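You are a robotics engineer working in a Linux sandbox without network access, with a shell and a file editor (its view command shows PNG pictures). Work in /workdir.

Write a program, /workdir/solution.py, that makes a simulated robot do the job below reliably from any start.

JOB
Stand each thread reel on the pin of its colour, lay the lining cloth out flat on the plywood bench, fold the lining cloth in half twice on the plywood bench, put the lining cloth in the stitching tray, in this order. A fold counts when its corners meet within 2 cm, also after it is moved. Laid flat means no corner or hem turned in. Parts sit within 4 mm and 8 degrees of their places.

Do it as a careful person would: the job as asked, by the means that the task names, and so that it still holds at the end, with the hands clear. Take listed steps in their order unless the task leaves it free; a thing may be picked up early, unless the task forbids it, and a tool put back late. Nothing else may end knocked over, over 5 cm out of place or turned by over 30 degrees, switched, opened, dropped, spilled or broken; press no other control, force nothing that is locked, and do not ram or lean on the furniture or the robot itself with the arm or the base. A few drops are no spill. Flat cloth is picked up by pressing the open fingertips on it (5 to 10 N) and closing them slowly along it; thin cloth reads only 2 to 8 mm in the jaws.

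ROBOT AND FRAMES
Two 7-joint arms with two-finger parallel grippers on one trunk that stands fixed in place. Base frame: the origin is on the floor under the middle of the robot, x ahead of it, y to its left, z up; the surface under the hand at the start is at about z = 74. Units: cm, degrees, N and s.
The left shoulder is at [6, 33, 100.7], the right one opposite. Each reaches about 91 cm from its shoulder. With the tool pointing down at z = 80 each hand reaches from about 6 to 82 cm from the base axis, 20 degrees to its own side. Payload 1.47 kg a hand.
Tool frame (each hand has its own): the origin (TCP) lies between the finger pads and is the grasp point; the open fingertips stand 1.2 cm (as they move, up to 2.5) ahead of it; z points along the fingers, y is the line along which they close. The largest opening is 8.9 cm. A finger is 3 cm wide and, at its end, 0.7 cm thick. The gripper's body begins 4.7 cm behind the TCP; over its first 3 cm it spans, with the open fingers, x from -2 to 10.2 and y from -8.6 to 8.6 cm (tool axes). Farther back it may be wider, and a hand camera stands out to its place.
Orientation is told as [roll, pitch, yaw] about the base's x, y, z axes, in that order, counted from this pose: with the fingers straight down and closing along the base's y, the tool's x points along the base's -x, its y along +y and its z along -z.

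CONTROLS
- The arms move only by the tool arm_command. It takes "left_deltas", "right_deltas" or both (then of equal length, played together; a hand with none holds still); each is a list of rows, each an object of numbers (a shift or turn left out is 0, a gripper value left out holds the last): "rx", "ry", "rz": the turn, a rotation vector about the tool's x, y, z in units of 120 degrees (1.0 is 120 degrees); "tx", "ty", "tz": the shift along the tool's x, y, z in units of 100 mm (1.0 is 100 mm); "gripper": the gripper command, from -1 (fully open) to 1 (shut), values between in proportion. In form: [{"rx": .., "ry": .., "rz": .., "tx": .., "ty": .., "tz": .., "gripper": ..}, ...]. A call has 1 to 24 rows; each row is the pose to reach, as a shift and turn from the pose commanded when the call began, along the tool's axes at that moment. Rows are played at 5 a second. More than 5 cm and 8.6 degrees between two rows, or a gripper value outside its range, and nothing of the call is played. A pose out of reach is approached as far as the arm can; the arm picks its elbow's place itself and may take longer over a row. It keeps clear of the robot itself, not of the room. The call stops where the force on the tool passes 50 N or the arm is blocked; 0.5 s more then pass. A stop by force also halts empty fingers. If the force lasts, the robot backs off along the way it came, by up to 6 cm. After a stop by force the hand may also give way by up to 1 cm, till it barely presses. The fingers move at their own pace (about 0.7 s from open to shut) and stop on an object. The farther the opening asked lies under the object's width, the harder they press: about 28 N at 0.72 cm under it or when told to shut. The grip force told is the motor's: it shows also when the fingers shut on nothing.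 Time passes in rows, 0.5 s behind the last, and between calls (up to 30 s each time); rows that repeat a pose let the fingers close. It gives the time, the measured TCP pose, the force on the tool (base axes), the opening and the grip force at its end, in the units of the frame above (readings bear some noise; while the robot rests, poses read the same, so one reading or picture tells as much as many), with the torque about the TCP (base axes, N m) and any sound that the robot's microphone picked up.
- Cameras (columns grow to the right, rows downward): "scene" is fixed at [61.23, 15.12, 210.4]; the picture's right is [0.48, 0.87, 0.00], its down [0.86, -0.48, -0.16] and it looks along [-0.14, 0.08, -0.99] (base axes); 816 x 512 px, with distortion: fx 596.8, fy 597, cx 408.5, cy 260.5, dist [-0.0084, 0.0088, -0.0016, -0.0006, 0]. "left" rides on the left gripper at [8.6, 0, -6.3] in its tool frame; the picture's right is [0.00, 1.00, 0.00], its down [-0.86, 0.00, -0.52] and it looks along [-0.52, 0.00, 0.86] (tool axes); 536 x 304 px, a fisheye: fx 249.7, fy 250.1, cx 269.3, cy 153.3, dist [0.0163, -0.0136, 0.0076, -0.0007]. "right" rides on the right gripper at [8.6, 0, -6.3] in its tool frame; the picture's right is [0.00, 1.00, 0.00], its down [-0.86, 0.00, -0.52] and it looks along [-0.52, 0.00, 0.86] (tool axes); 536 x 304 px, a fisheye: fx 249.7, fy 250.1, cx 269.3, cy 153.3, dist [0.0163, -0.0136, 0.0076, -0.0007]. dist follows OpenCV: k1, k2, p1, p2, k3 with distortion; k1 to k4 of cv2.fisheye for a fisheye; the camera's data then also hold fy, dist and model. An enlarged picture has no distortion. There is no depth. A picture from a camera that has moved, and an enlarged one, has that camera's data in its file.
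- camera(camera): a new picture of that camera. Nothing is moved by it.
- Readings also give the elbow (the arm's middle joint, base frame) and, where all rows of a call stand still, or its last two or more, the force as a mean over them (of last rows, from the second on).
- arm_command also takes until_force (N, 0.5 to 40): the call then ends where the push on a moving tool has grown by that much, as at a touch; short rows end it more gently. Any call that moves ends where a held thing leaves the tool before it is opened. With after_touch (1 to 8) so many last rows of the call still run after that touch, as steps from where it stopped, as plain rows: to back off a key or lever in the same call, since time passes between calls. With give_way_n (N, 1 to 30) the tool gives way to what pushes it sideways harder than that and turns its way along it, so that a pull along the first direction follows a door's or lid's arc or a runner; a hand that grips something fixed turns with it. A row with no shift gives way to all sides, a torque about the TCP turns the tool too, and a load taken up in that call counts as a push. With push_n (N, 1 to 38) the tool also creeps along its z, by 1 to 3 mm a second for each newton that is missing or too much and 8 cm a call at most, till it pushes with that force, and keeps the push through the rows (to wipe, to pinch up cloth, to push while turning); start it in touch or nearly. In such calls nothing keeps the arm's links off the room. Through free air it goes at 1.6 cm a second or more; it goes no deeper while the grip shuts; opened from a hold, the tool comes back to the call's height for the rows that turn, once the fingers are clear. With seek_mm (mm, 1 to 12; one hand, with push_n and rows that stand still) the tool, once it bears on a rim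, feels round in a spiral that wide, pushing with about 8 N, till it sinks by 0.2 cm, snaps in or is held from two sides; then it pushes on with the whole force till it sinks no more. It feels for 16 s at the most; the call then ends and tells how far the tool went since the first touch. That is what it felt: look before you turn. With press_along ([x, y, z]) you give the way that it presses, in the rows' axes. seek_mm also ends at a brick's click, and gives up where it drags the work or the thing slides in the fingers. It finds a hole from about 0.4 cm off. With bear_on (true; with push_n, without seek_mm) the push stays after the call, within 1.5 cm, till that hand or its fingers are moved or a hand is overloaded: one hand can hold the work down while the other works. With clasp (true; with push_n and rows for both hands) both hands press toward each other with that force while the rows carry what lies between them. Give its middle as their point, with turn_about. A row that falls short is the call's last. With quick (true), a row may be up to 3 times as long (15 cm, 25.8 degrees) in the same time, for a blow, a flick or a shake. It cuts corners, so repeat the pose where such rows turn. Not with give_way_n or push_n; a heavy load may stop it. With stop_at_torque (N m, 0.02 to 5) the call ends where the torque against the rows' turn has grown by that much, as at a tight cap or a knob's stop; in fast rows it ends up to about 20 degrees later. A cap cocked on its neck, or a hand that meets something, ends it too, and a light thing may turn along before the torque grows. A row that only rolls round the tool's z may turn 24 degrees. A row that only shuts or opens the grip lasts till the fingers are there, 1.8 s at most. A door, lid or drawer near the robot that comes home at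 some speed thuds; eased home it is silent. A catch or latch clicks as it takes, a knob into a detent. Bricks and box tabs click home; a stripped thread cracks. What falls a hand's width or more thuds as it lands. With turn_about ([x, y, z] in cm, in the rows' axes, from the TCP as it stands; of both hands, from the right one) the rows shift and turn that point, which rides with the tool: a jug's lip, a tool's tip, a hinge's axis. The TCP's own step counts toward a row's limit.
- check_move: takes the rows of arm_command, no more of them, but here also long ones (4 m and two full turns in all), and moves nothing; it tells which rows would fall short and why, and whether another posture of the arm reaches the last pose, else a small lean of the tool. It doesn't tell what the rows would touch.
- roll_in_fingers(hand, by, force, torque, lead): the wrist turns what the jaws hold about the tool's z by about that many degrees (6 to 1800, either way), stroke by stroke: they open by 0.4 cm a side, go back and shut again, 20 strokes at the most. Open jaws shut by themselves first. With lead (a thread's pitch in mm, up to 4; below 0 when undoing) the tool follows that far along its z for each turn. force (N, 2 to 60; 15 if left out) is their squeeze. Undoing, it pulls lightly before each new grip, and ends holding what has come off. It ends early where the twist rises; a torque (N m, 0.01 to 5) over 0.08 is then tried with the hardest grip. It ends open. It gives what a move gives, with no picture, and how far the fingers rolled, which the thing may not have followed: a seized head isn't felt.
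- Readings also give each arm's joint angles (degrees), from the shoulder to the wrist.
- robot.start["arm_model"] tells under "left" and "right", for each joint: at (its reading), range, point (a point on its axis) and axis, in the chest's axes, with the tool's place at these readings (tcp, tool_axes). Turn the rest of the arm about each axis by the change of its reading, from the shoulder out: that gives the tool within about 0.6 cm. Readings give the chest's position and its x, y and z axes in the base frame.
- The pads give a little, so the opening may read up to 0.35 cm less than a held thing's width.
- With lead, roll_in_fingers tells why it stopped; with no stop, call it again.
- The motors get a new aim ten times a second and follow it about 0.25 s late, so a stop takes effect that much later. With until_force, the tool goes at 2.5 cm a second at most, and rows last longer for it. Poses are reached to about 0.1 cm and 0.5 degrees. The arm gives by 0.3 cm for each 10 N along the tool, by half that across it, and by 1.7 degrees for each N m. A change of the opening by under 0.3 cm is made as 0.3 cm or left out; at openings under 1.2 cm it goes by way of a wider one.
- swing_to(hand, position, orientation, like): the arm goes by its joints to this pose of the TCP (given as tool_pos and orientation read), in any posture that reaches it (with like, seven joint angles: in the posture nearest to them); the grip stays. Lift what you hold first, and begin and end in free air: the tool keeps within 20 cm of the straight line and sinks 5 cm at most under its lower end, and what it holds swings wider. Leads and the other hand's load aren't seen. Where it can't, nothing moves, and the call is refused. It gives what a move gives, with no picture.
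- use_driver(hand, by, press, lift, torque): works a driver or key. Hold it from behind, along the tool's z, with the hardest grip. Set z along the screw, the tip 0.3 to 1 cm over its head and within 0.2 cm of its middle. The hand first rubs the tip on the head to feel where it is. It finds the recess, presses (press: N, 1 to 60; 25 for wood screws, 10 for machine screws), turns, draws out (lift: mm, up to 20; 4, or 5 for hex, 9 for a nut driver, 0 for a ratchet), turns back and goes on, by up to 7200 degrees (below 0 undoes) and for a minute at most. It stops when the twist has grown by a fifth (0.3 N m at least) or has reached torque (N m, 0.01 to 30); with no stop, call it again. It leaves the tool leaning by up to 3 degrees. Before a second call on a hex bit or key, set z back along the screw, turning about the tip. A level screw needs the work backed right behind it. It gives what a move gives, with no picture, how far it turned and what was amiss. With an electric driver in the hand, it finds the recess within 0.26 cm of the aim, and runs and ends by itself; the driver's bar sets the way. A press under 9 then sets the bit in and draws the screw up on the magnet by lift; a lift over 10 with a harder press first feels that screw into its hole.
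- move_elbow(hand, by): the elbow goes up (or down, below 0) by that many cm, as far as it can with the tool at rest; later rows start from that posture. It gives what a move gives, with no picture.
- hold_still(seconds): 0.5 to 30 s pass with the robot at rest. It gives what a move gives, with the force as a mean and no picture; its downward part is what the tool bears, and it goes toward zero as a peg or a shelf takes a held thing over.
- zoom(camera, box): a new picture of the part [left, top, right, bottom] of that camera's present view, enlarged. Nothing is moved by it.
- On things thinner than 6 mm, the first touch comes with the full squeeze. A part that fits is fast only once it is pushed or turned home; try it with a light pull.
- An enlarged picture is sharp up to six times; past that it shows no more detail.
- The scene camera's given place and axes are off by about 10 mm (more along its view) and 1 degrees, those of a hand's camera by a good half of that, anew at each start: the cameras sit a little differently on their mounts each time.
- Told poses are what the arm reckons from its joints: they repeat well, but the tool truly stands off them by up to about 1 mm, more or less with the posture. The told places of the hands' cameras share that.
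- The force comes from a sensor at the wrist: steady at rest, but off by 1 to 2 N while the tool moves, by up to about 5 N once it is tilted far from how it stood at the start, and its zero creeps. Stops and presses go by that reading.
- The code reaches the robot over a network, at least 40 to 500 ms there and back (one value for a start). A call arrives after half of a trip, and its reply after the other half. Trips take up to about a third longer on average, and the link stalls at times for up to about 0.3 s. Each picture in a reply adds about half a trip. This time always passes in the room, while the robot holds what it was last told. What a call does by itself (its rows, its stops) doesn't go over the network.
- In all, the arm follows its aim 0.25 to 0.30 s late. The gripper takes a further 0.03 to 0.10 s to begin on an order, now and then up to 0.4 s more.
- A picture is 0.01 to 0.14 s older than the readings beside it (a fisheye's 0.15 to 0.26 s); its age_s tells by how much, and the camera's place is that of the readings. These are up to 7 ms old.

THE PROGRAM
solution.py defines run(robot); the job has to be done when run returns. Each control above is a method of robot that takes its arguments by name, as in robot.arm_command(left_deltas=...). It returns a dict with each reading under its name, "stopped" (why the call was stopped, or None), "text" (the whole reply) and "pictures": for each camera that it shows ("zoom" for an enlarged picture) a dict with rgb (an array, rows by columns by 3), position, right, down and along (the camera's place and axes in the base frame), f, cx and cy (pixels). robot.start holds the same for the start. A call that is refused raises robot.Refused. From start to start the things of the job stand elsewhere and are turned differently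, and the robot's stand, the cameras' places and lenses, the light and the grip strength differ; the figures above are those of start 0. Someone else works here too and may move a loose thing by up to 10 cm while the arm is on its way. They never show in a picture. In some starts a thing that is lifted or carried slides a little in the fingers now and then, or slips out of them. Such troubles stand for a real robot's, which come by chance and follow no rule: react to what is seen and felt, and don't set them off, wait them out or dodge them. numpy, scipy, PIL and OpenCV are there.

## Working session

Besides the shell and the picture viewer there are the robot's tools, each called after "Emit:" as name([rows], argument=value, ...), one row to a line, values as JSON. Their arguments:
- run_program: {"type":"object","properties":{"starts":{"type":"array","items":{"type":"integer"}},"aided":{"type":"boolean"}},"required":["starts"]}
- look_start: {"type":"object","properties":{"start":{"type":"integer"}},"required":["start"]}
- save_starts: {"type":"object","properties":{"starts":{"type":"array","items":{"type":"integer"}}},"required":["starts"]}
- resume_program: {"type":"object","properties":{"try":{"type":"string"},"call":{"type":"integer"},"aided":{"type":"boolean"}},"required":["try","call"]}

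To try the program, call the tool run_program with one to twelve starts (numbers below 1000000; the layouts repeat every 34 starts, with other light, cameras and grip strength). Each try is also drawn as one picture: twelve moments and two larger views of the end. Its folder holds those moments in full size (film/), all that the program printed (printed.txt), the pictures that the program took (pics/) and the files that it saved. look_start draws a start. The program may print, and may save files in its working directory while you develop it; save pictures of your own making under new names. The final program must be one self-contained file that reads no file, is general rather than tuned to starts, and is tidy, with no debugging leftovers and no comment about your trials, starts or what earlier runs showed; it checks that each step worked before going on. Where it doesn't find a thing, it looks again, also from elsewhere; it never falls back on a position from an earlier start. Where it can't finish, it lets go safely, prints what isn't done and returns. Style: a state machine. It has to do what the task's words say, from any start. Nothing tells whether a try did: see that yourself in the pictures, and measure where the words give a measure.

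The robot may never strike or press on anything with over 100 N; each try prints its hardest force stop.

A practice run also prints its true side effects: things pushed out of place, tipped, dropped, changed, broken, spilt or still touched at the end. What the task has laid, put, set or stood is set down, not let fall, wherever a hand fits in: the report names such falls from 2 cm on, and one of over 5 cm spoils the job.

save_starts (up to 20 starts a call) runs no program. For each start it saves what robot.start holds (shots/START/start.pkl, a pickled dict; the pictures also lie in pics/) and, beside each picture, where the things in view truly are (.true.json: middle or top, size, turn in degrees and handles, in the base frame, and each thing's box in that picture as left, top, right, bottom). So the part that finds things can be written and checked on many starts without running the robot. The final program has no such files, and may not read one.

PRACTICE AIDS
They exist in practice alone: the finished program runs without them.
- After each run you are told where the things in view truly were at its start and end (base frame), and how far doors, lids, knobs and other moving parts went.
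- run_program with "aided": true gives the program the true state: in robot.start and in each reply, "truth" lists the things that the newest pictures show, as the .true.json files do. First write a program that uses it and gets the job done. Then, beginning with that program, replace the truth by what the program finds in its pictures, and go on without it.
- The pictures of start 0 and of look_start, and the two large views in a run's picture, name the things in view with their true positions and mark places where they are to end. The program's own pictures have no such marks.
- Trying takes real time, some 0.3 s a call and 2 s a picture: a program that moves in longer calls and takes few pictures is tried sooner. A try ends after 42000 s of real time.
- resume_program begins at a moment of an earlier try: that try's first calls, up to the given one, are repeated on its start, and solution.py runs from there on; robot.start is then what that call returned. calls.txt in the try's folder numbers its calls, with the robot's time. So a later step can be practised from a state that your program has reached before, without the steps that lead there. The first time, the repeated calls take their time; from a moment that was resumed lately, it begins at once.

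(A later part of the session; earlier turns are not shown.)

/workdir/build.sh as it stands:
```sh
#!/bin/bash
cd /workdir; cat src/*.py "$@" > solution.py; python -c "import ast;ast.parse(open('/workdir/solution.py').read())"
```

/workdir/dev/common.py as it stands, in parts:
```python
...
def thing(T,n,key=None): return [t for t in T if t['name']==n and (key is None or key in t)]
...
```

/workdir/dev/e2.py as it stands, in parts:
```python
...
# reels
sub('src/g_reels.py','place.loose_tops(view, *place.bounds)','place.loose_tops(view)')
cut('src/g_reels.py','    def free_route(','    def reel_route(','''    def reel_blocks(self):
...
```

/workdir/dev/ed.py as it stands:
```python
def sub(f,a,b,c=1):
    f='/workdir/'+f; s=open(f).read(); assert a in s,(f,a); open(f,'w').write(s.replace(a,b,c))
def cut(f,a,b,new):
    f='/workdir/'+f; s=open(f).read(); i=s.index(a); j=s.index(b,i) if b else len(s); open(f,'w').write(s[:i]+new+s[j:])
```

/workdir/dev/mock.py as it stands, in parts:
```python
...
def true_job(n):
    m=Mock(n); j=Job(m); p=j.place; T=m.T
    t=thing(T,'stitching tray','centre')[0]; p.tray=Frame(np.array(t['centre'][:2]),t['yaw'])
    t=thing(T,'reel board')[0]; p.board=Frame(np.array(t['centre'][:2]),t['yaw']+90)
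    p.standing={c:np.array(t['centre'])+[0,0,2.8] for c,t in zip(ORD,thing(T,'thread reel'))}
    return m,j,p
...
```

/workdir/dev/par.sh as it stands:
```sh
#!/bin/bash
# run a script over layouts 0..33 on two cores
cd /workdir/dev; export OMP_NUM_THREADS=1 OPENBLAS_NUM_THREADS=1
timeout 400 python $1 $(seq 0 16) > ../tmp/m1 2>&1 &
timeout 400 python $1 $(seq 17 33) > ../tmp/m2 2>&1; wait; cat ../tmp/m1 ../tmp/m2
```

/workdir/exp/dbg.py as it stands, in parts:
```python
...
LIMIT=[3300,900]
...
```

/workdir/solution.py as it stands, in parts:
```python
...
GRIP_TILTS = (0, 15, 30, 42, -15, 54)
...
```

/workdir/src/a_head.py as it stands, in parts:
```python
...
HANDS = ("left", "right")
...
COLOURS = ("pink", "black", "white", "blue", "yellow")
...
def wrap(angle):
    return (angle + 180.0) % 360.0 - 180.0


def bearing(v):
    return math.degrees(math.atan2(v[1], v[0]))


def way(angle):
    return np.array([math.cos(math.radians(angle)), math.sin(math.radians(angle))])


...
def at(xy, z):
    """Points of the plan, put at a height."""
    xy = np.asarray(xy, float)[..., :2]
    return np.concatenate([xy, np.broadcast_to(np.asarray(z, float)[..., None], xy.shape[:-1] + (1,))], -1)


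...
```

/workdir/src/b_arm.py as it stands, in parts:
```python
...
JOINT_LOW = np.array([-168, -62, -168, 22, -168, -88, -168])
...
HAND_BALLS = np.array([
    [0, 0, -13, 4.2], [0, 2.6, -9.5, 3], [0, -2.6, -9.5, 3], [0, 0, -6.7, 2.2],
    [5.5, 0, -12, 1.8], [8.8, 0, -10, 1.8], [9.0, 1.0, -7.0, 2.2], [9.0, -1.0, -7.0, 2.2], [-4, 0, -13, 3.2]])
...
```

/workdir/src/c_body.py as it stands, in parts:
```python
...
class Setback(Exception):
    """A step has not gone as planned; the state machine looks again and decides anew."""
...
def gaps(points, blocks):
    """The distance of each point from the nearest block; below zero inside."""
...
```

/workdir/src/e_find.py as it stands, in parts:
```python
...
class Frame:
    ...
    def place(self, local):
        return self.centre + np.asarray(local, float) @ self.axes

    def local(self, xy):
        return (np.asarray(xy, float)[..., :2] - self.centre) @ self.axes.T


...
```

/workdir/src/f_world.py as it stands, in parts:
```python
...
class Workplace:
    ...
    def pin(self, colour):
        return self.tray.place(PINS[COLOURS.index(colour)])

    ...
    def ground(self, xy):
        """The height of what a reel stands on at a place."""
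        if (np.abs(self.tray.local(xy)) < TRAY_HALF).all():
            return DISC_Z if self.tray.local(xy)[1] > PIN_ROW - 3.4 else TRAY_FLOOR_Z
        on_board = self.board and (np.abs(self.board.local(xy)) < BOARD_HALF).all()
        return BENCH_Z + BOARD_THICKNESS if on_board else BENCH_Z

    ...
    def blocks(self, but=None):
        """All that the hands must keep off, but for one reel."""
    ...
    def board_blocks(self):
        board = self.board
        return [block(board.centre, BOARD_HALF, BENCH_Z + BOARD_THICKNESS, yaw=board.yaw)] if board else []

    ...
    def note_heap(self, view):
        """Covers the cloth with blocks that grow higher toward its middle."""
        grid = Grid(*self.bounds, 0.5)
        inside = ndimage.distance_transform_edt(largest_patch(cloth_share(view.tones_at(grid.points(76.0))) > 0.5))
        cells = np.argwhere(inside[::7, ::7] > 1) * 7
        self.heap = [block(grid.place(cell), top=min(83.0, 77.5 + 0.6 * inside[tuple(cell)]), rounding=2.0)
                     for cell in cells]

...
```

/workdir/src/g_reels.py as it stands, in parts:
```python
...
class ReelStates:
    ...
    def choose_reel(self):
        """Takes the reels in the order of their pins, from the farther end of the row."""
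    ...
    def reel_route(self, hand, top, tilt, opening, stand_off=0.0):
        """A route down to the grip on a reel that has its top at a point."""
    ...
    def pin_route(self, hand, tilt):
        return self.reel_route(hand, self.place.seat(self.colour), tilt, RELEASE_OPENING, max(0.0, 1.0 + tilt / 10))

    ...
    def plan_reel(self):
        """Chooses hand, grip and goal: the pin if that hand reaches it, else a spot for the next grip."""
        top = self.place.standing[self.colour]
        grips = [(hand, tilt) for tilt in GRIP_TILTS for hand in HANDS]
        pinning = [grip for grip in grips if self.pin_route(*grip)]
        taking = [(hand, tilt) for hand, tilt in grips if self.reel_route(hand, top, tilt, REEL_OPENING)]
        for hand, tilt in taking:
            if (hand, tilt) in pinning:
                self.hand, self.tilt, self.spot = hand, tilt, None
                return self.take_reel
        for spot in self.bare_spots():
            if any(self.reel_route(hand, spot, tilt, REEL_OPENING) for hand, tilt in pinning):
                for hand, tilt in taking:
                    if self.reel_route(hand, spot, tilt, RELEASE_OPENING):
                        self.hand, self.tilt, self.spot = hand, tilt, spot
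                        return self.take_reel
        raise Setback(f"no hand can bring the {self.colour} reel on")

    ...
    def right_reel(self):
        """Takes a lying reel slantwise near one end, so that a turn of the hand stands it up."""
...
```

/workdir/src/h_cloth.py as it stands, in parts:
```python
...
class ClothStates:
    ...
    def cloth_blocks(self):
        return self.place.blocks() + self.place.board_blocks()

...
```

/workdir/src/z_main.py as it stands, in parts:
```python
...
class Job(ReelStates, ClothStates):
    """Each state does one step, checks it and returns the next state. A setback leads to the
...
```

```bash
cd /workdir; cat src/e_outline.py src/h_cloth.py
```

```text
# ---------------------------------------------------------------- seeing the cloth

def cloth_share(seen):
    """From 0 beside the red cloth to 1 on it; a half on its edge."""
    return np.nan_to_num(np.clip(seen[..., 1] / 0.84, 0, 1) * (seen[..., 2] < 0.17 + 0.25 * seen[..., 1]))


def largest_patch(mask):
    labels, count = ndimage.label(ndimage.binary_opening(mask, iterations=2))
    if not count:
        return labels > 0
    patch = labels == 1 + np.bincount(labels.ravel())[1:].argmax()
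    return ndimage.binary_fill_holes(ndimage.binary_dilation(patch, iterations=3, mask=mask))


def fit_line(points):
    """A point of the line through points, its way from first to last, and how far they stray from it."""
    middle = points.mean(0)
    _, spread, axes = np.linalg.svd(points - middle, full_matrices=False)
    return middle, axes[0] * np.sign(axes[0] @ (points[-1] - points[0]) + 1e-9), spread[1] / math.sqrt(len(points))


def crossing(a, a_way, b, b_way):
    return a + a_way * ((b - a) @ across(b_way)) / (a_way @ across(b_way) + 1e-9)


@dataclass
class Tip:
    """A point of the cloth's outline that juts out. ways: along the outline, ahead and back.
    quality: from 0 to 1, how much it looks like a free corner of the cloth."""
    index: int
    point: np.ndarray
    ways: tuple
    quality: float


class Outline:
    """The cloth as a view shows it in the plan. rim: points around it, anticlockwise, STEP apart."""

    STEP = 0.25

    def __init__(self, view, low, high, z=BENCH_Z + CLOTH_THICKNESS):
        self.grid = Grid(low, high, 0.125)
        seen = cv2.GaussianBlur(np.nan_to_num(view.tones_at(self.grid.points(z))), (0, 0), 0.8)
        self.mask = largest_patch(cloth_share(seen) > 0.5)
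        self.area = self.mask.sum() * self.grid.cell ** 2
        if self.area < 60.0:
            raise Setback("the lining cloth is not to be seen")
        contours, _ = cv2.findContours(self.mask.astype(np.uint8), cv2.RETR_EXTERNAL, cv2.CHAIN_APPROX_NONE)
        rim = ndimage.gaussian_filter1d(self.grid.place(max(contours, key=len)[:, 0, ::-1]), 1.0, axis=0, mode="wrap")
        run = np.concatenate([[0.0], np.cumsum(length(np.diff(rim, axis=0)))])
        self.rim = np.column_stack([np.interp(np.arange(0.0, run[-1], self.STEP), run, line) for line in rim.T])
        self.depth = ndimage.distance_transform_edt(self.mask) * self.grid.cell
        lightness = seen[..., 0]
        self.creases = np.abs(cv2.GaussianBlur(lightness, (0, 0), 1.0) - cv2.GaussianBlur(lightness, (0, 0), 3.0))

    def stretch(self, index, start, end):
        """The rim's points between two distances along it from a point."""
        steps = np.linspace(start, end, round(abs(end - start) / self.STEP) + 1) / self.STEP
        return self.rim[(index + np.round(steps).astype(int)) % len(self.rim)]

    @cached_property
    def tips(self):
        ahead, back = unit(np.roll(self.rim, -8, 0) - self.rim), unit(self.rim - np.roll(self.rim, 8, 0))
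        turn = np.degrees(np.arctan2((across(back.T).T * ahead).sum(1), (back * ahead).sum(1)))
        return [self.tip(k) for k in np.flatnonzero((turn > 30) & (turn == ndimage.maximum_filter1d(turn, 21, mode="wrap")))]

    def tip(self, index):
        (a, ahead, a_stray), (b, back, b_stray) = (fit_line(self.stretch(index, 0.75 * s, 5.0 * s)) for s in (1, -1))
        point = self.rim[index]
        angle = (bearing(back) - bearing(ahead)) % 360
        blunt = length(crossing(a, ahead, b, back) - point)
        inside = point + Grid((0.0, 0.0), (6.0, 6.0), 0.25).points(0.0)[..., :2] @ np.array([ahead, back])
        inside = inside[self.grid.read(self.depth, inside) > 0.9]
        creased = np.mean(self.grid.read(self.creases, inside) > 0.02) if len(inside) else 1.0
        quality = (np.interp(angle, (15, 50, 78, 100, 125, 160), (0.5, 0.8, 1.0, 1.0, 0.3, 0.1))
                   * np.interp(blunt, (0.4, 1.2), (1.0, 0.5))
                   * np.interp(a_stray + b_stray, (0.08, 0.3), (1.0, 0.6))
                   * np.interp(creased, (0.02, 0.3), (1.0, 0.6)))
        return Tip(index, point, (ahead, back), float(quality))

    def worth(self, a, b):
        """How likely it is that the cloth falls open when it hangs from two tips: most of all if
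        a whole edge runs from the one to the other."""
        apart = length(a.point - b.point)
        run = self.STEP * min((a.index - b.index) % len(self.rim), (b.index - a.index) % len(self.rim))
        whole = max(np.interp(run - side, (-9.0, -1.0, 1.0, 5.0), (0.0, 1.0, 1.0, 0.0)) * weight
                    for side, weight in zip(CLOTH_SIDES, (1.0, 0.85)))
        straight = np.interp(apart / run, (0.82, 0.95, 0.99), (0.0, 0.8, 1.0))
        return (a.quality + b.quality + min(a.quality, b.quality)) * (0.4 + whole * straight) * min(apart / 32.0, 1.0)

    @cached_property
    def corners(self):
        """Those of the four-sided figure that fits the rim, anticlockwise."""
        corners = cv2.boxPoints(cv2.minAreaRect(self.rim.astype(np.float32))).astype(float)
        for tolerance in (3.0, 1.0):
            sides = []
            for a, b in zip(corners, np.roll(corners, -1, 0)):
                along, off = Frame(a, bearing(b - a)).local(self.rim).T
                near = (np.abs(off) < tolerance) & (along > tolerance) & (along < length(b - a) - tolerance)
                sides.append(fit_line(self.rim[near])[:2] if near.sum() > 20 else (a, unit(b - a)))
            corners = np.array([crossing(*sides[k - 1], *sides[k]) for k in range(4)])
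        return corners

    @property
    def sides(self):
        return length(np.roll(self.corners, -1, 0) - self.corners)

    @property
    def unevenness(self):
        """How far the rim and its four-sided figure are apart at the most."""
        figure = self.corners.astype(np.float32)
        return max(max(abs(cv2.pointPolygonTest(figure, tuple(point), True)) for point in self.rim[::2]),
                   length(self.rim[:, None] - self.corners).min(0).max())


def find_corner(view, corner, ways, lengths, z):
    """Where a corner of the cloth truly is, by its two edges: they leave it by ways and show for
    lengths. An edge that isn't seen leaves the corner as it is."""
    offsets = np.linspace(-3.0, 3.0, 121)
    found = np.array(corner, float)
    for along, inward, reach in zip(ways, ways[::-1], lengths):
        points = at(found + np.linspace(0.8, reach, 12)[:, None, None] * along + offsets[:, None] * inward, z)
        seen = view.tones_at(points)
        on_cloth = ndimage.uniform_filter1d(cloth_share(seen), 3) > 0.5
        unseen = ndimage.maximum_filter1d(view.hidden(points) | np.isnan(seen[..., 0]), 7)
        edges = [offsets[k] for k, out in zip(on_cloth.argmax(1), unseen) if k > 0 and not out[k]]
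        if len(edges) >= 4:
            found += np.median(edges) * inward
    return found


# ---------------------------------------------------------------- states: the cloth

PINCH_OPENING, PINCH_DEPTH, PINCH_FORCE = 5.5, 4.0, 7.0
LETTING_OPENING, LETTING_Z = 4.5, BENCH_Z + 1.1
ARM_GIVE = 0.03  # cm for each newton


@dataclass(frozen=True)
class Pinch:
    """A hold on an edge of the cloth, which leaves its corner by the way along. One finger presses
    on the spot; the other sweeps the edge toward it, straight inward or askew by some degrees."""
    corner: np.ndarray
    along: np.ndarray
    inward: np.ndarray
    layers: int = 1
    inset: float = 2.0
    depth: float = PINCH_DEPTH
    skew: float = 0.0

    @property
    def sweep(self):
        return way(self.skew) @ [self.inward, self.along]

    @property
    def spot(self):
        return self.corner + (self.inset + self.skew / 40) * self.along + self.depth * self.inward

    def seen_in(self, view, shown=(10.0, 8.0)):
        z = BENCH_Z + self.layers * CLOTH_THICKNESS / 2
        return replace(self, corner=find_corner(view, self.corner, (self.along, self.inward), shown, z))

    def pose(self, turn, opening, z):
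        """The pose at an opening; it tips so that the outer finger is on the bench, under all layers."""
        tip = math.degrees(math.asin(TIP_PER_LAYER * (self.layers - 1) / (opening + 1.4)))
        return turn.leaning(tip * self.sweep).touching(at(self.spot - opening / 2 * self.sweep, z), opening)


TIP_PER_LAYER = 0.1


def corner_pinch(corners, k, toward, **how):
    """The pinch at one of four corners, on its edge toward the next (1) or the last one (-1)."""
    along = unit(corners[(k + toward) % 4] - corners[k % 4])
    return Pinch(corners[k % 4], along, toward * across(along), **how)


class ClothStates:
    """The states that lay the cloth out, fold it and put it in the tray."""

    def begin_cloth(self):
        self.place.heap = []
        self.fallback = self.recover_cloth
        return self.look_at_cloth

    def look_at_cloth(self):
        """Tells from the cloth's outline how far the job has come, and so what is next."""
        last, self.cloth = self.cloth, self.place.cloth_outline()
        folds = self.folds_seen()
        self.folds = folds if folds is not None and folds <= self.folds_tried else None
        if self.folds is None:
            self.folds_tried = 0
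            self.tries["stuck"] = self.tries["stuck"] + 1 if last and abs(self.cloth.area / last.area - 1) < 0.04 else 0
            return self.lift_cloth
        if self.folds < 2:
            return self.fold_cloth
        return None if self.place.in_tray(self.cloth.rim) else self.carry_cloth

    def folds_seen(self):
        """How often the cloth is neatly folded, 0 if it lies flat; None if it is neither."""
        sides = self.cloth.sides
        for halved in itertools.product((0, 1), (0, 1)):
            folds = sum(halved)
            wanted = np.tile(np.divide(CLOTH_SIDES, np.exp2(halved)), 2)
            off = min(np.abs(np.roll(sides, k) - wanted).max() for k in (0, 1))
            if max(off, self.cloth.unevenness) < (1.3, 2.0, 2.5)[folds]:
                return folds
        return None

    def cloth_blocks(self):
        return self.place.blocks() + self.place.board_blocks()

    def cloth_routes(self, options, **how):
        if not all(options.values()):
            return []
        if len(options) == 1:
            how["other"] = self.place.parking(OTHER[next(iter(options))]).postures
        return self.body.routes_together(options, PINCH_OPENING, self.cloth_blocks(), **how)

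    def pinch_options(self, hand, pinch, onward):
        """The ways to take a pinch and go on; onward yields costs and further poses for a pinch and a turn."""
        grips = []
        for skew, side, tilt in itertools.product((0.0, 40.0), (90, -90), (0, 14, -14, 28, -28, 42)):
            askew = replace(pinch, skew=skew)
            turn = self.body.arm[hand].unwound(Pose.tilted(at(askew.spot, BENCH_Z), bearing(askew.sweep) + side, tilt))
            grip = askew.pose(turn, PINCH_OPENING, BENCH_Z)
            cost = abs(tilt) + skew + 10 * (way(turn.heading) @ pinch.along > 0)
            grips.append((cost, [grip.at_height(TRAVEL_Z), grip], (askew, turn)))
        clear = [route.keys for route in self.body.routes(hand, grips, PINCH_OPENING, self.cloth_blocks()) if route.room > 0]
        grips = sorted((grip for grip in grips if any(grip[1] is keys for keys in clear)), key=lambda grip: grip[0])
        return [(cost + more, keys + poses, (*note, *rest))
                for cost, keys, note in grips[:7] for more, poses, *rest in onward(*note)]

    def letting_go(self, hand, spot, heading, lean, ahead, z=LETTING_Z):
        """The poses to put a held edge down at a spot, stroke it out ahead and leave it."""
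        down = self.body.arm[hand].reaching(at(spot, z), heading, lean)
        opened = down.touching(at(spot + LETTING_OPENING / 2 * ahead, z), LETTING_OPENING)
        stroked = opened.shifted(3.5 * ahead)
        return [down, opened, stroked, stroked.shifted(-3.0 * ahead).at_height(TRAVEL_Z)]

    def let_cloth_go(self, poses):
        """Follows the last poses of letting_go, a list for each hand."""
        opened, stroked, clear = ({hand: keys[k] for hand, keys in poses.items()} for k in (-3, -2, -1))
        self.holding = []
        self.body.move({**opened, "open": dict.fromkeys(poses, LETTING_OPENING), "speed": 3.0},
                       {**stroked, "speed": 6.0}, {hand: pose.raised(3.0) for hand, pose in stroked.items()}, clear)

    def approach(self, routes):
        for hand in set(HANDS) - {route.hand for route in routes}:
            self.place.park(hand)
        for route in sorted(routes, key=lambda route: -route.keys[0].pos[0]):
            self.place.go(route)
        self.body.move({**{route.hand: route.keys[1].raised(7.0) for route in routes},
                        "open": {route.hand: PINCH_OPENING for route in routes}})

    def pinch(self, grips):
        """Presses the fingers on the cloth, shuts them along the bench and lifts a little.
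        grips: for each hand a pinch and the turn of the tool. Notes the hands that hold the cloth."""
        body = self.body

        def poses(opening, z):
            return {hand: pinch.pose(turn, opening, z) for hand, (pinch, turn) in grips.items()}

        free = {hand: body.force(hand)[2] for hand in grips}
        body.move({**poses(PINCH_OPENING, BENCH_Z + 1.5), "open": dict.fromkeys(grips, PINCH_OPENING), "speed": 10.0},
                  {**poses(PINCH_OPENING, BENCH_Z), "speed": 3.0})
        tracks = {}
        for hand, (pinch, turn) in grips.items():
            z = BENCH_Z + ARM_GIVE * min(body.force(hand)[2] - free[hand] - PINCH_FORCE, 0.0)
            openings = [PINCH_OPENING, *np.linspace(PINCH_OPENING, 0.0, 11), 0.0, 0.0]
            tracks[hand] = [(pinch.pose(turn, opening, z), opening) for opening in openings]
            tracks[hand] += [(turn.touching(at(pinch.spot, BENCH_Z + 2.0)).blend(tracks[hand][-1][0], t), 0.0)
                             for t in (0.67, 0.33, 0.0)]
        self.holding = sorted({*self.holding, *grips})
        body.check(body.play(tracks))
        self.holding = [hand for hand in self.holding if body.opening(hand) > 0.05]

    # Laying it out.

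    def places_to_lay(self, width):
        """Frames for the cloth's near edge on the bare bench, the best first."""
        place = self.place
        depth = CLOTH_SIDES[int(width < np.mean(CLOTH_SIDES))]
        shape = Grid((0.0, -0.5), (1.01, 0.51), 1 / 16).points(0.0)[..., :2].reshape(-1, 2) * [depth, width]
        frames = [Frame(place.corner + [ahead, aside], turn) for ahead in (3.0, 5.5, 8.0, 11.0)
                  for aside in np.arange(45.0, 95.0) for turn in range(-20, 21, 4)]
        blocks = [block(place.tray.centre, TRAY_HALF, yaw=place.tray.yaw, rounding=1.0), *place.board_blocks()]
        points = np.array([frame.place(shape) for frame in frames])
        free = gaps(at(points, BENCH_Z - 30.0), blocks).min(1)
        front = points[..., 0].min(1)
        cost = (4 * np.maximum(2.5 - free, 0) - 0.3 * np.minimum(free, 6.0) + 6 * np.maximum(place.corner[0] + 2.5 - front, 0)
                + 0.3 * np.abs(front - 27.0) + np.array([abs(f.yaw) / 5 + abs(f.centre[1]) / 10 for f in frames]))
        best = []
        for k in np.argsort(cost)[:400]:
            if all(length(frames[k].centre - f.centre) + abs(frames[k].yaw - f.yaw) / 4 > 2.4 for f in best):
                best.append(frames[k])
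        return best[:14]

    def lift_routes(self, tips):
        """Routes on which hands take tips of the cloth and hold it up between them, ready to be stretched."""
        points = {hand: tip.point for hand, tip in tips.items()}
        middle = self.cloth.rim.mean(0)
        chords = {hand: points.get(OTHER[hand], middle) - points[hand] for hand in tips}
        width = np.clip(length(chords["left"]) - 5.0, 17.0, 30.0) if len(tips) == 2 else 0.0
        hang = self.places_to_lay(CLOTH_SIDES[0])[0].place([26.0, 0.0])
        options = {}
        for hand, tip in tips.items():
            toward = 1 if (tip.ways[0] - tip.ways[1]) @ chords[hand] > 0 else -1
            along = tip.ways[toward < 0]
            swing = wrap(-90 * SIDE[hand] - bearing(chords[hand])) + wrap(bearing(chords[hand]) - bearing(along))
            end = hang + [0.0, SIDE[hand] * width / 2]
            turned = width / 2 * unit(unit(-chords[hand]) + [0.0, SIDE[hand]])
            midway = (np.mean(list(points.values()), 0) + hang) / 2 + turned

            def onward(pinch, turn, arm=self.body.arm[hand], swing=swing * (width > 0), midway=midway, end=end):
                for lean in (0.0, 25.0):
                    yield lean / 5, [turn.touching(at(pinch.spot, BENCH_Z + 9.0)),
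                                     arm.reaching(at(midway, 102.0), turn.heading + swing / 2, lean * way(arm.outward(midway))),
                                     arm.reaching(at(end, 122.0), turn.heading + swing, lean * way(arm.outward(end)))]

            options[hand] = self.pinch_options(hand, Pinch(tip.point, along, toward * across(along)), onward)
        return self.cloth_routes(options)

    def lift_choices(self):
        """Yields lists of ways to take the cloth, the best first: by two tips, or else by one."""
        cloth = self.cloth
        pairs = [pair for pair in itertools.combinations(cloth.tips, 2) if length(pair[0].point - pair[1].point) > 17]
        pairs.sort(key=lambda pair: -cloth.worth(*pair))
        stuck = self.tries["stuck"] % 3
        for pair in pairs[stuck:8] if stuck < 2 or cloth.area > 0.85 * np.prod(CLOTH_SIDES) else []:
            yield [dict(zip(HANDS, pair)), dict(zip(HANDS, pair[::-1]))]
        for tip in sorted(cloth.tips, key=lambda tip: -tip.quality):
            yield [{hand: tip} for hand in HANDS]

    def lift_cloth(self):
        """Takes the cloth by what look like the ends of an edge, holds it up and stretches it."""
        body = self.body
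        plans = (list(filter(None, map(self.lift_routes, ways))) for ways in self.lift_choices())
        routes = min(next(filter(None, plans), [[]]), key=total_price)
        if not routes:
            raise Setback("no hand can take the lining cloth")
        self.approach(routes)
        self.pinch({route.hand: route.note for route in routes})
        missed = {r.hand: (replace(r.note[0], depth=6.0, inset=3.0), r.note[1]) for r in routes if r.hand not in self.holding}
        if missed:
            self.pinch(missed)
        if len(self.holding) < len(routes):
            raise Setback("the lining cloth is not in the fingers")
        body.move(*[{route.hand: route.keys[k] for route in routes} for k in (2, 3, 4)])
        if len(routes) == 2:
            spare = (np.hypot(*CLOTH_SIDES) - 6.0 - length(routes[0].keys[4].tips - routes[1].keys[4].tips)) / 2
            body.attempt({r.hand: r.keys[4].shifted([0.0, SIDE[r.hand] * spare]) for r in routes}, speed=2.5,
                         until_force=2.5)
        return self.lay_cloth

    def lay_routes(self, frame, width):
        options = {}
        for hand in self.holding:
            arm, here = self.body.arm[hand], self.body.pose(hand)
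            spot, back = frame.place([PINCH_DEPTH, SIDE[hand] * width / 2]), frame.axes[0]
            heading = here.heading + wrap(2 * (frame.yaw + 90 - here.heading)) / 2
            options[hand] = []
            for (run, height), lean in itertools.product(((54, 49), (49, 45), (44, 42), (38, 42)), (15, 0, -12, -25)):
                keys = [here, arm.reaching(at(spot + run * back, BENCH_Z + height), heading),
                        arm.reaching(at(spot + 5.0 * back, BENCH_Z + 3.0), heading, lean * back)]
                options[hand].append((run, abs(lean - 15), keys + self.letting_go(hand, spot, heading, lean * back, -back)))
        for run in (54, 49, 44, 38):
            routes = self.cloth_routes({hand: [o[1:] for o in options[hand] if o[0] == run] for hand in options}, onward=True)
            if routes:
                return routes
        return []

    def lay_cloth(self):
        """Lowers the hanging cloth while drawing it toward the robot, so that it trails out on the bench."""
        body = self.body
        self.holding = [hand for hand in self.holding if body.opening(hand) > 0.05]
        if not self.holding:
            return self.look_at_cloth
        for hand in set(HANDS) - set(self.holding):
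            self.place.park(hand)
        width = length(body.pose("left").tips - body.pose("right").tips) - 0.8 if len(self.holding) == 2 else 0.0
        frames = self.places_to_lay(np.clip(width + 4.0, *CLOTH_SIDES))
        widths = sorted({min(width, side - 3.0) for side in CLOTH_SIDES}, reverse=True)
        routes = next(filter(None, (self.lay_routes(frame, width) for width in widths for frame in frames)), None)
        if not routes:
            raise Setback("there is no way to lay the lining cloth down")
        out, low, down = ({route.hand: route.keys[k] for route in routes} for k in (1, 2, 3))
        body.move({**out, "wait": 0.4}, low, {**down, "speed": 10.0})
        self.let_cloth_go({route.hand: route.keys for route in routes})
        return self.look_at_cloth

    # Folding it.

    def fold_poses(self, hand, pinch, turn, goal, lean):
        """The poses by which a pinched edge is turned over onto the edge of a goal, without dragging
        what lies under it: the sum of the way gone and the height stays the same on the way down."""
        arm = self.body.arm[hand]
        goal = replace(goal, skew=pinch.skew, depth=pinch.depth - 0.25)
        travel = length(goal.spot - pinch.spot)
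        swing = wrap(bearing(-goal.sweep) - bearing(pinch.sweep))
        lean = turning(swing * UP)[:2, :2] @ turn.lean * (not pinch.skew) + lean * goal.sweep
        z = BENCH_Z + 0.5 + 2 * pinch.layers * CLOTH_THICKNESS
        poses = []
        for share, height in ((0.2, 0.25 * travel), (0.55, 0.45 * travel + 1.0), (1.0, 1.8)):
            point = at(pinch.spot + share * (goal.spot - pinch.spot), z + height)
            poses.append(arm.reaching(point, turn.heading + share * swing, share * lean + (1 - share) * np.array(turn.lean)))
        return poses + self.letting_go(hand, goal.spot, turn.heading + swing, lean, -goal.sweep, z)

    def fold_routes(self, corners, side, layers):
        """The best routes for both hands to turn one side of a four-sided cloth onto the opposite one."""
        plans = []
        for hands in (HANDS, HANDS[::-1]):
            options = {}
            for hand, k, toward in zip(hands, (side, side + 1), (1, -1)):
                pinch = corner_pinch(corners, k, toward, layers=layers)
                goal = corner_pinch(corners, k - toward, -toward, layers=layers)
                options[hand] = self.pinch_options(hand, pinch, lambda *grip: [
                    (abs(lean), self.fold_poses(hand, *grip, goal, lean), goal, lean) for lean in (0, 18, -18, -34)])
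            plans.append(self.cloth_routes(options))
        return min(filter(None, plans), key=total_price, default=[])

    def plan_fold(self, corners, folds):
        """The price and the routes of the best next fold; a first one must leave a way for the second."""
        plans = [(math.inf, [])]
        sides = length(np.roll(corners, -1, 0) - corners)
        for side in np.argsort(sides)[:2] if folds else range(4):
            routes = self.fold_routes(corners, side, 2 ** folds)
            if routes:
                halved = np.roll(corners, -side, 0)
                halved[:2] = (halved[:2] + halved[:1:-1]) / 2
                plans.append((total_price(routes) + (0 if folds else min(self.plan_fold(halved, 1)[0], 1000)), routes))
        return min(plans, key=lambda plan: plan[0])

    def fold_cloth(self):
        body, place = self.body, self.place
        _, routes = self.plan_fold(self.cloth.corners, self.folds)
        if not routes:
            return self.lift_cloth
        self.approach(routes)
        grips = {route.hand: (route.note[0].seen_in(place.look(route.hand)), route.note[1]) for route in routes}
        self.pinch(grips)
        missed = {hand: (replace(pinch, depth=5.0), turn) for hand, (pinch, turn) in grips.items() if hand not in self.holding}
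        if missed:
            self.pinch(missed)
            grips.update(missed)
        if len(self.holding) < 2:
            raise Setback("the lining cloth is not in the fingers")
        self.folds_tried, self.fold_way = self.folds + 1, routes[0].note[0].inward
        goals, leans = ({route.hand: route.note[k] for route in routes} for k in (2, 3))
        for steps in ((0, 1), (2,)):
            poses = {hand: self.fold_poses(hand, *grips[hand], goals[hand], leans[hand]) for hand in HANDS}
            body.move(*[{hand: poses[hand][k] for hand in HANDS} for k in steps], speed=14.0)
            goals = {hand: goal.seen_in(place.look(hand), (10.0, 2.5)) for hand, goal in goals.items()}
        poses = {hand: self.fold_poses(hand, *grips[hand], goals[hand], leans[hand]) for hand in HANDS}
        body.move({hand: poses[hand][3] for hand in HANDS}, speed=5.0)
        self.let_cloth_go(poses)
        return self.look_at_cloth

    # Putting it away.

    def carry_poses(self, hand, pinch, turn, span):
        """Yields costs and poses to lay the folded cloth, held at the middle of a side, in the tray."""
        arm, tray = self.body.arm[hand], self.place.tray
        hanging = span - pinch.depth
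        for quarter, lean in itertools.product(range(4), (0.0, 20.0)):
            back = way(tray.yaw + 90 * quarter)
            swing = wrap(bearing(back) - bearing(pinch.inward))
            spot = tray.place(TRAY_BAY) + (pinch.depth - span / 2) * back
            start = hanging + TRAY_BAY_HALF[quarter % 2] - span / 2 - 1.8
            poses = [turn.touching(at(pinch.spot + 0.3 * hanging * pinch.inward, BENCH_Z + 0.7 * hanging)),
                     arm.reaching(at(pinch.spot + 0.5 * hanging * pinch.inward, 85.0 + hanging), turn.heading)]
            for run, z in ((start, 85.0 + hanging), (start, TRAY_FLOOR_Z + hanging + 1.0),
                           (0.55 * hanging, TRAY_FLOOR_Z + 0.72 * hanging), (0.13 * hanging, TRAY_FLOOR_Z + 0.3 * hanging),
                           (0.0, TRAY_FLOOR_Z + 0.9)):
                poses.append(arm.reaching(at(spot + run * back, z), turn.heading + swing, lean * back * (run < start)))
            opened = poses[-1].touching(at(spot - LETTING_OPENING / 2 * back, TRAY_FLOOR_Z + 0.9), LETTING_OPENING)
            cost = abs(swing) / 10 + 1.5 * length(np.subtract(poses[-1].lean, 8 * back)) + 4 * (quarter % 2 == 0)
            yield cost, poses + [opened, opened, opened.at_height(TRAVEL_Z)]

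    def carry_route(self, corners):
        """The best route for a hand to take the folded cloth by the middle of its last fold."""
        pinches = [corner_pinch(corners, k, 1, layers=4, inset=length(corners[k] - corners[k - 3]) / 2) for k in range(4)]
        pinch = max(pinches, key=lambda pinch: pinch.inward @ self.fold_way)
        span = 2 * (corners.mean(0) - pinch.corner) @ pinch.inward
        plans = [self.cloth_routes({hand: self.pinch_options(hand, pinch, lambda *grip: self.carry_poses(hand, *grip, span))})
                 for hand in HANDS]
        return min(itertools.chain(*plans), key=lambda route: route.price, default=None)

    def carry_cloth(self):
        body = self.body
        route = self.carry_route(self.cloth.corners)
        if route is None:
            return self.lift_cloth
        hand = route.hand
        self.approach([route])
        self.pinch({hand: route.note})
        if not self.holding:
            raise Setback("the lining cloth is not in the fingers")
        body.move(*[{hand: pose} for pose in route.keys[2:5]], speed=14.0)
        body.move(*[{hand: pose} for pose in route.keys[5:9]], speed=9.0)
        self.let_cloth_go({hand: route.keys})
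        return self.look_at_cloth

    def recover_cloth(self):
        """After a setback: a hanging cloth is laid down, a low one let go; then hands up and another look."""
        body = self.body
        self.holding = [hand for hand in self.holding if body.opening(hand) > 0.05]
        self.tries["hanging"] += 1
        if any(body.pose(hand).pos[2] > TRAVEL_Z for hand in self.holding) and self.tries["hanging"] % 3:
            return self.lay_cloth
        if self.holding:
            body.attempt({hand: body.pose(hand).at_height(BENCH_Z + 4.0) for hand in self.holding}, until_force=8)
            body.attempt({"open": dict.fromkeys(self.holding, PINCH_OPENING), "wait": 0.4})
            self.holding = []
        for hand in HANDS:
            body.withdraw(hand, TRAVEL_Z, self.place.blocks())
        return self.look_at_cloth
```

```bash
cd /workdir/dev; python - <<'EOF'
from ed import *
sub('src/h_cloth.py','''    def cloth_blocks(self):
        return self.place.blocks() + self.place.board_blocks()

''','')
sub('src/h_cloth.py','self.cloth_blocks()','self.place.blocks()',9)
EOF
./par.sh mock.py | cut -c1-200
```

```text
0: sw9 pin:l15 bla:l15 whi:l0 blu:l0 yel:l0 sw27 cpu 6
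1: sw9 pin:l0[63  0] pin:r0 bla:r0 whi:r0 blu:l30 yel:l15 sw25 cpu 5
2: sw10 pin:r30 bla:l42[ 44 -11] bla:r30 whi:r15 blu:r15 yel:r30 sw28 cpu 5
3: sw9 yel:l0 blu:r0 whi:l0 bla:l0 pin:l0 sw22 cpu 4
4: sw11 pin:l42 bla:r30 whi:r30 blu:r30 yel:l0[ 38 -13] yel:r30 sw28 cpu 4
5: sw9 yel:l15 blu:l15 whi:l15 bla:l15 pin:l15 sw19 cpu 4
6: sw9 pin:l0[60  0] pin:r0 bla:r0 whi:r15 blu:r30 yel:r54 sw29 cpu 5
7: sw9 pin:l30 bla:r15 whi:r15 blu:r15 yel:r30 sw22 cpu 4
8: sw9 pin:r54 bla:r30 whi:r30 blu:l15[41 -8] blu:r15 yel:r30 sw25 cpu 4
9: sw11 pin:r54 bla:r15 whi:l30 blu:l42 yel:l0 sw25 cpu 4
10: sw11 yel:r42 blu:l0[63  0] blu:r15 whi:r30 bla:r15 pin:l15 sw29 cpu 5
11: sw9 pin:l0[66  0] pin:r30 bla:r15 whi:l0[36 21] whi:r0 blu:r15 yel:r54 sw31 cpu 6
12: sw9 pin:l0[44 14] pin:r30 bla:l0[44 14] bla:r30 whi:r15 blu:r0 yel:r30 sw28 cpu 5
13: sw9 pin:l15 bla:r15 whi:r30 blu:l0[53 -4] blu:r15 yel:l0[53 -4] yel:r15 sw30 cpu 5
14: sw11 pin:r54 bla:l0[44 -4] bla:r42 whi:l0[44 -4] whi:r42 blu:r30 yel:l0[44 -4] yel:r30 sw36 cpu 6
15: sw10 yel:r42 blu:r15 whi:r15 bla:r15 pin:l30 sw23 cpu 4
16: sw11 yel:l0 blu:l0 whi:l0 bla:l15 pin:l15 sw21 cpu 4
17: sw9 pin:r30 bla:r0 whi:r0 blu:l42[68  1] blu:r15 yel:r30 sw30 cpu 5
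18: sw9 yel:l0 blu:l0 whi:l15 bla:l15 pin:r15 sw23 cpu 4
19: sw10 pin:l0[50 -1] pin:r15 bla:l0[50 -1] bla:r0 whi:r15 blu:l0[50 -1] blu:r0 yel:l0[50 -1] yel:r0 sw35 cpu 7
20: sw9 pin:r30 bla:r15 whi:l0[56 -9] whi:r0 blu:r15 yel:r42 sw25 cpu 5
21: sw9 yel:l0[44 -7] yel:r30 blu:l42 whi:l30 bla:l15 pin:l0 sw23 cpu 4
22: sw9 yel:r30 blu:l0[ 47 -14] blu:r15 whi:l15[ 47 -14] whi:r0 bla:r0 pin:l30 sw30 cpu 5
23: sw10 pin:l0[48 17] pin:r0 bla:r0 whi:l15[48 17] whi:r0 blu:r0 yel:r30 sw31 cpu 5
24: sw10 yel:r30 blu:r30 whi:r15 bla:r15 pin:l30 sw25 cpu 4
25: sw11 pin:r54 bla:r42 whi:l0[ 42 -14] whi:r30 blu:l0[ 42 -14] blu:r30 yel:r30 sw36 cpu 7
26: sw9 yel:l54 blu:l30 whi:r0 bla:l0 pin:l0 sw24 cpu 4
27: sw9 yel:l0 blu:l0 whi:l0 bla:r0 pin:l15 sw22 cpu 4
28: sw9 yel:l0 blu:l0 whi:l0 bla:r15 pin:l15 sw23 cpu 4
29: sw9 yel:r30 blu:l42 whi:r0 bla:l42 pin:l0 sw27 cpu 5
30: sw9 pin:r42 bla:l54 whi:r15 blu:l30 yel:l15 sw30 cpu 4
31: sw9 pin:r42 bla:r0 whi:l30 FAIL Setback('no hand can bring the blue reel on') sw21 cpu 4
32: sw11 yel:l0 blu:l0 whi:l54 bla:l0 pin:l0 sw23 cpu 5
33: sw9 pin:l42 bla:l0[35 -7] bla:r15 whi:r15 blu:r42 yel:l0[35 -7] yel:r15 sw26 cpu 4
```

```bash
cd /workdir/dev; cat > mockl.py <<'EOF'
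from mock import *
class Got(Exception): pass
for n in list(map(int,sys.argv[1:]))[::2]:
    m,j,p=true_job(n); rng=np.random.default_rng(n)
    p.corner=np.array(thing(m.T,'plywood bench')[0]['top'][:2])-[39.5,58.25];p.doubt=0;p.note_heap(p.first_views[0])
    def reach(route,opening): raise Got(route,opening)
    j.reach_lying_reel=reach; o=f'{n}:'; t0=time.process_time()
    for k in range(5):
        j.choose_reel(); c=j.colour; old=p.standing.pop(c); j.tries[c]=3
        for where in('pin','home'):
            for _ in range(500):
                xy=(p.pin(c) if where=='pin' else old[:2])+rng.normal(size=2)*5; ax=at(way(rng.uniform(0,180)),0.)
                mid=at(xy,p.ground(xy)+1.45); pts=mid+np.array([-1.7,0,1.7])[:,None]*ax
                if gaps(pts,p.blocks()).min()>1.4 and (xy>p.corner+2).all(): break
            j.lying=mid,ax; 
            try: r=j.right_reel(); r()
            except Got as g: o+=f" {where[0]}:"+(f"R{j.tilt}" if j.tilt is not None else f"S{g.args[1]}")
            except Setback: o+=f" {where[0]}:NONE{p.tray.local(xy).round(1)},{wrap(bearing(ax)-p.tray.yaw):.0f}"
        p.seated.add(c)
    print(o,f'cpu {time.process_time()-t0:.0f}',flush=True)
EOF
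./par.sh mockl.py | cut -c1-260
```

```text
0: p:R-38 h:R62 p:R55 h:R55 p:R55 h:R55 p:S7.4 h:R55 p:R55 h:R55 cpu 1
2: p:R55 h:R55 p:S7.4 h:S7.4 p:R55 h:R55 p:S7.4 h:R55 p:R62 h:R55 cpu 2
4: p:R55 h:R-45 p:S4.8 h:R55 p:S7.4 h:R55 p:R55 h:R55 p:NONE[12.6 25.1],-101 h:R55 cpu 2
6: p:R-38 h:S7.4 p:S7.4 h:R55 p:R55 h:R55 p:S7.4 h:R55 p:S7.4 h:R55 cpu 2
8: p:S7.4 h:S7.4 p:R55 h:R55 p:S7.4 h:R55 p:R55 h:R62 p:S4.8 h:R62 cpu 2
10: p:R62 h:R55 p:S7.4 h:S7.4 p:R62 h:R55 p:R68 h:R55 p:R55 h:R62 cpu 1
12: p:NONE[-9.  21.8],-8 h:R55 p:R55 h:R-45 p:R55 h:R55 p:S7.4 h:R55 p:R55 h:R68 cpu 2
14: p:R55 h:S7.4 p:R62 h:R55 p:NONE[-4.4 21.6],166 h:R55 p:R55 h:R55 p:R55 h:S7.4 cpu 2
16: p:R55 h:R55 p:R55 h:R55 p:R55 h:R55 p:R55 h:R55 p:R55 h:R55 cpu 1
17: p:S7.4 h:R62 p:R-45 h:R62 p:R62 h:R55 p:R62 h:S7.4 p:R55 h:R55 cpu 1
19: p:S7.4 h:R55 p:S7.4 h:R55 p:R55 h:R55 p:R68 h:R55 p:S7.4 h:R55 cpu 2
21: p:S7.4 h:R62 p:R55 h:R62 p:R-45 h:R62 p:R55 h:R55 p:R68 h:R55 cpu 1
23: p:S7.4 h:R62 p:S4.8 h:R55 p:R55 h:R-45 p:R55 h:R55 p:R55 h:R55 cpu 2
25: p:R55 h:S7.4 p:S7.4 h:R55 p:S7.4 h:R-45 p:NONE[ 6.5 23.1],133 h:S4.8 p:NONE[ 6.  28.1],-171 h:S7.4 cpu 4
27: p:S7.4 h:S7.4 p:R55 h:R55 p:R55 h:R55 p:R55 h:R55 p:S7.4 h:R55 cpu 1
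29: p:R55 h:R55 p:R55 h:S7.4 p:R-45 h:R55 p:R55 h:S7.4 p:R55 h:R55 cpu 1
31: p:R55 h:S7.4 p:R55 h:R68 p:S7.4 h:R-38 p:R-38 h:R55 p:R62 h:R55 cpu 2
33: p:R55 h:S7.4 p:NONE[-3.4 24.1],-117 h:R55 p:S7.4 h:R55 p:S7.4 h:R55 p:S7.4 h:R55 cpu 3
```

```bash
cd /workdir/dev; cat > t1.py <<'EOF'
from mock import *
m,j,p=true_job(31)
p.corner=np.array(thing(m.T,'plywood bench')[0]['top'][:2])-[39.5,58.25];p.doubt=0;p.note_heap(p.first_views[0])
print(p.tray,[p.pin(c) for c in COLOURS],p.standing['blue'])
p.seated={'pink','black','white'}
for c in p.seated: del p.standing[c]
j.colour='blue'
for low,rad in((-62,3.2),(-110,3.2),(-62,2.2)):
    JOINT_LOW[1]=low; HAND_BALLS[-1,3]=rad
    print(low,rad,[(h,t,round(r.room,1),r.postures[:,1].min().round()) for t in (0,15,30,42,-15,54,62,-28) for h in HANDS for r in [j.pin_route(h,t)] if r],[(h,t) for t in GRIP_TILTS for h in HANDS if j.reel_route(h,p.standing['blue'],t,4.8)])
EOF
python t1.py | sed 's/np.float64//g'
```

```text
Frame(centre=array([ 55.9, -36.2]), yaw=103.0) [array([ 44.01, -50.03]), array([ 42.79, -44.77]), array([ 41.58, -39.51]), array([ 40.36, -34.25]), array([ 39.15, -28.98])] [44.3 14.7 79.6]
-62 3.2 [('right', 0, (1.3), (-22.0)), ('left', 15, (1.4), (45.0)), ('right', 15, (1.1), (-31.0)), ('left', 30, (1.3), (33.0)), ('right', 30, (1.3), (-27.0)), ('left', 42, (1.2), (29.0)), ('right', 42, (1.1), (-24.0)), ('left', -15, (1.0), (63.0)), ('right', -15, (1.3), (-11.0)), ('left', 54, (1.1), (30.0)), ('right', 54, (1.0), (-17.0)), ('left', 62, (1.1), (32.0)), ('right', 62, (1.0), (-11.0)), ('left', -28, (1.3), (45.0)), ('right', -28, (0.9), (-2.0))] []
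-110 3.2 [('right', 0, (1.3), (-22.0)), ('left', 15, (1.4), (45.0)), ('right', 15, (1.1), (-31.0)), ('left', 30, (1.3), (33.0)), ('right', 30, (1.3), (-27.0)), ('left', 42, (1.2), (29.0)), ('right', 42, (1.1), (-24.0)), ('left', -15, (1.0), (63.0)), ('right', -15, (1.3), (-11.0)), ('left', 54, (1.1), (30.0)), ('right', 54, (1.0), (-17.0)), ('left', 62, (1.1), (32.0)), ('right', 62, (1.0), (-11.0)), ('left', -28, (1.3), (45.0)), ('right', -28, (0.9), (-2.0))] []
-62 2.2 [('right', 0, (1.3), (-22.0)), ('left', 15, (1.4), (45.0)), ('right', 15, (1.1), (-31.0)), ('left', 30, (1.3), (33.0)), ('right', 30, (1.3), (-27.0)), ('left', 42, (1.2), (29.0)), ('right', 42, (1.1), (-24.0)), ('left', -15, (1.0), (63.0)), ('right', -15, (1.3), (-11.0)), ('left', 54, (1.1), (30.0)), ('right', 54, (1.0), (-17.0)), ('left', 62, (1.1), (32.0)), ('right', 62, (1.0), (-11.0)), ('left', -28, (1.3), (45.0)), ('right', -28, (0.9), (-2.0))] []
```

```bash
cd /workdir/dev; python - <<'EOF'
from ed import *
sub('src/g_reels.py','''        raise Setback(f"no hand can bring the {self.colour} reel on")''','''        if self.tries[self.colour] < 3:
            return self.choose_reel
        raise Setback(f"no hand can bring the {self.colour} reel on")''')
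EOF
cd ..; ls exp; cat > exp/reelonly.py <<'EOF'

def _stop(self): return None
_stop.__name__='begin_cloth'
Job.begin_cloth=_stop
LIMIT[0]=2400
EOF
./build.sh exp/dbg.py exp/reelonly.py; cat dev/seq.py
```

```text
dbg.py
e1.py
e2.py
e3.py
x1.py
import sys,re,glob
for d in sorted(glob.glob(f'/workdir/runs/{sys.argv[1]}_start*'),key=lambda d:int(d.split('start')[-1])):
    if len(sys.argv)>2 and d.split('start')[-1] not in sys.argv[2:]: continue
    o=[];n='0';t=''
    for l in open(d+'/log.txt'):
        m=re.match(r'  #(\d+)(?: \[([\d.]+)s real (\d+))?',l)
        if m:
            n=m.group(1)
            if m.group(2): t=f'{float(m.group(2)):.0f}s/{m.group(3)}'
        if l.startswith('STATE'):
            w=l.split(); s=w[1]
            if s in('choose_reel','plan_reel','look_at_cloth','lay_cloth'): continue
            if s=='take_reel': o.append(f'| {w[2][:3]}:{w[3][0]}{w[4]}#{n}')
            elif s=='begin_cloth': o.append(f'\n   CLOTH#{n}[{t}]')
            else: o.append(s.replace('_reel','').replace('_cloth',''))
        elif l.startswith('SETBACK'): o.append(f'!#{n}({l[8:].strip()[-34:]})')
        elif l.startswith(('CRASH','WATCHDOG')): o.append(l.strip()[:10])
        elif l.startswith('  LOOK'):
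            m=re.search(r'area (\d+).*uneven ([\d.]+) folds (\w+).*?(?:\(([\d.]+),|None$)',l); o.append(f'<#{n} a{m.group(1)} u{m.group(2)} f{m.group(3)[0]} o{m.group(4)}>')
    print(d.split('/')[-1],' '.join(o)[:2600],f'[{t}]\n')
```

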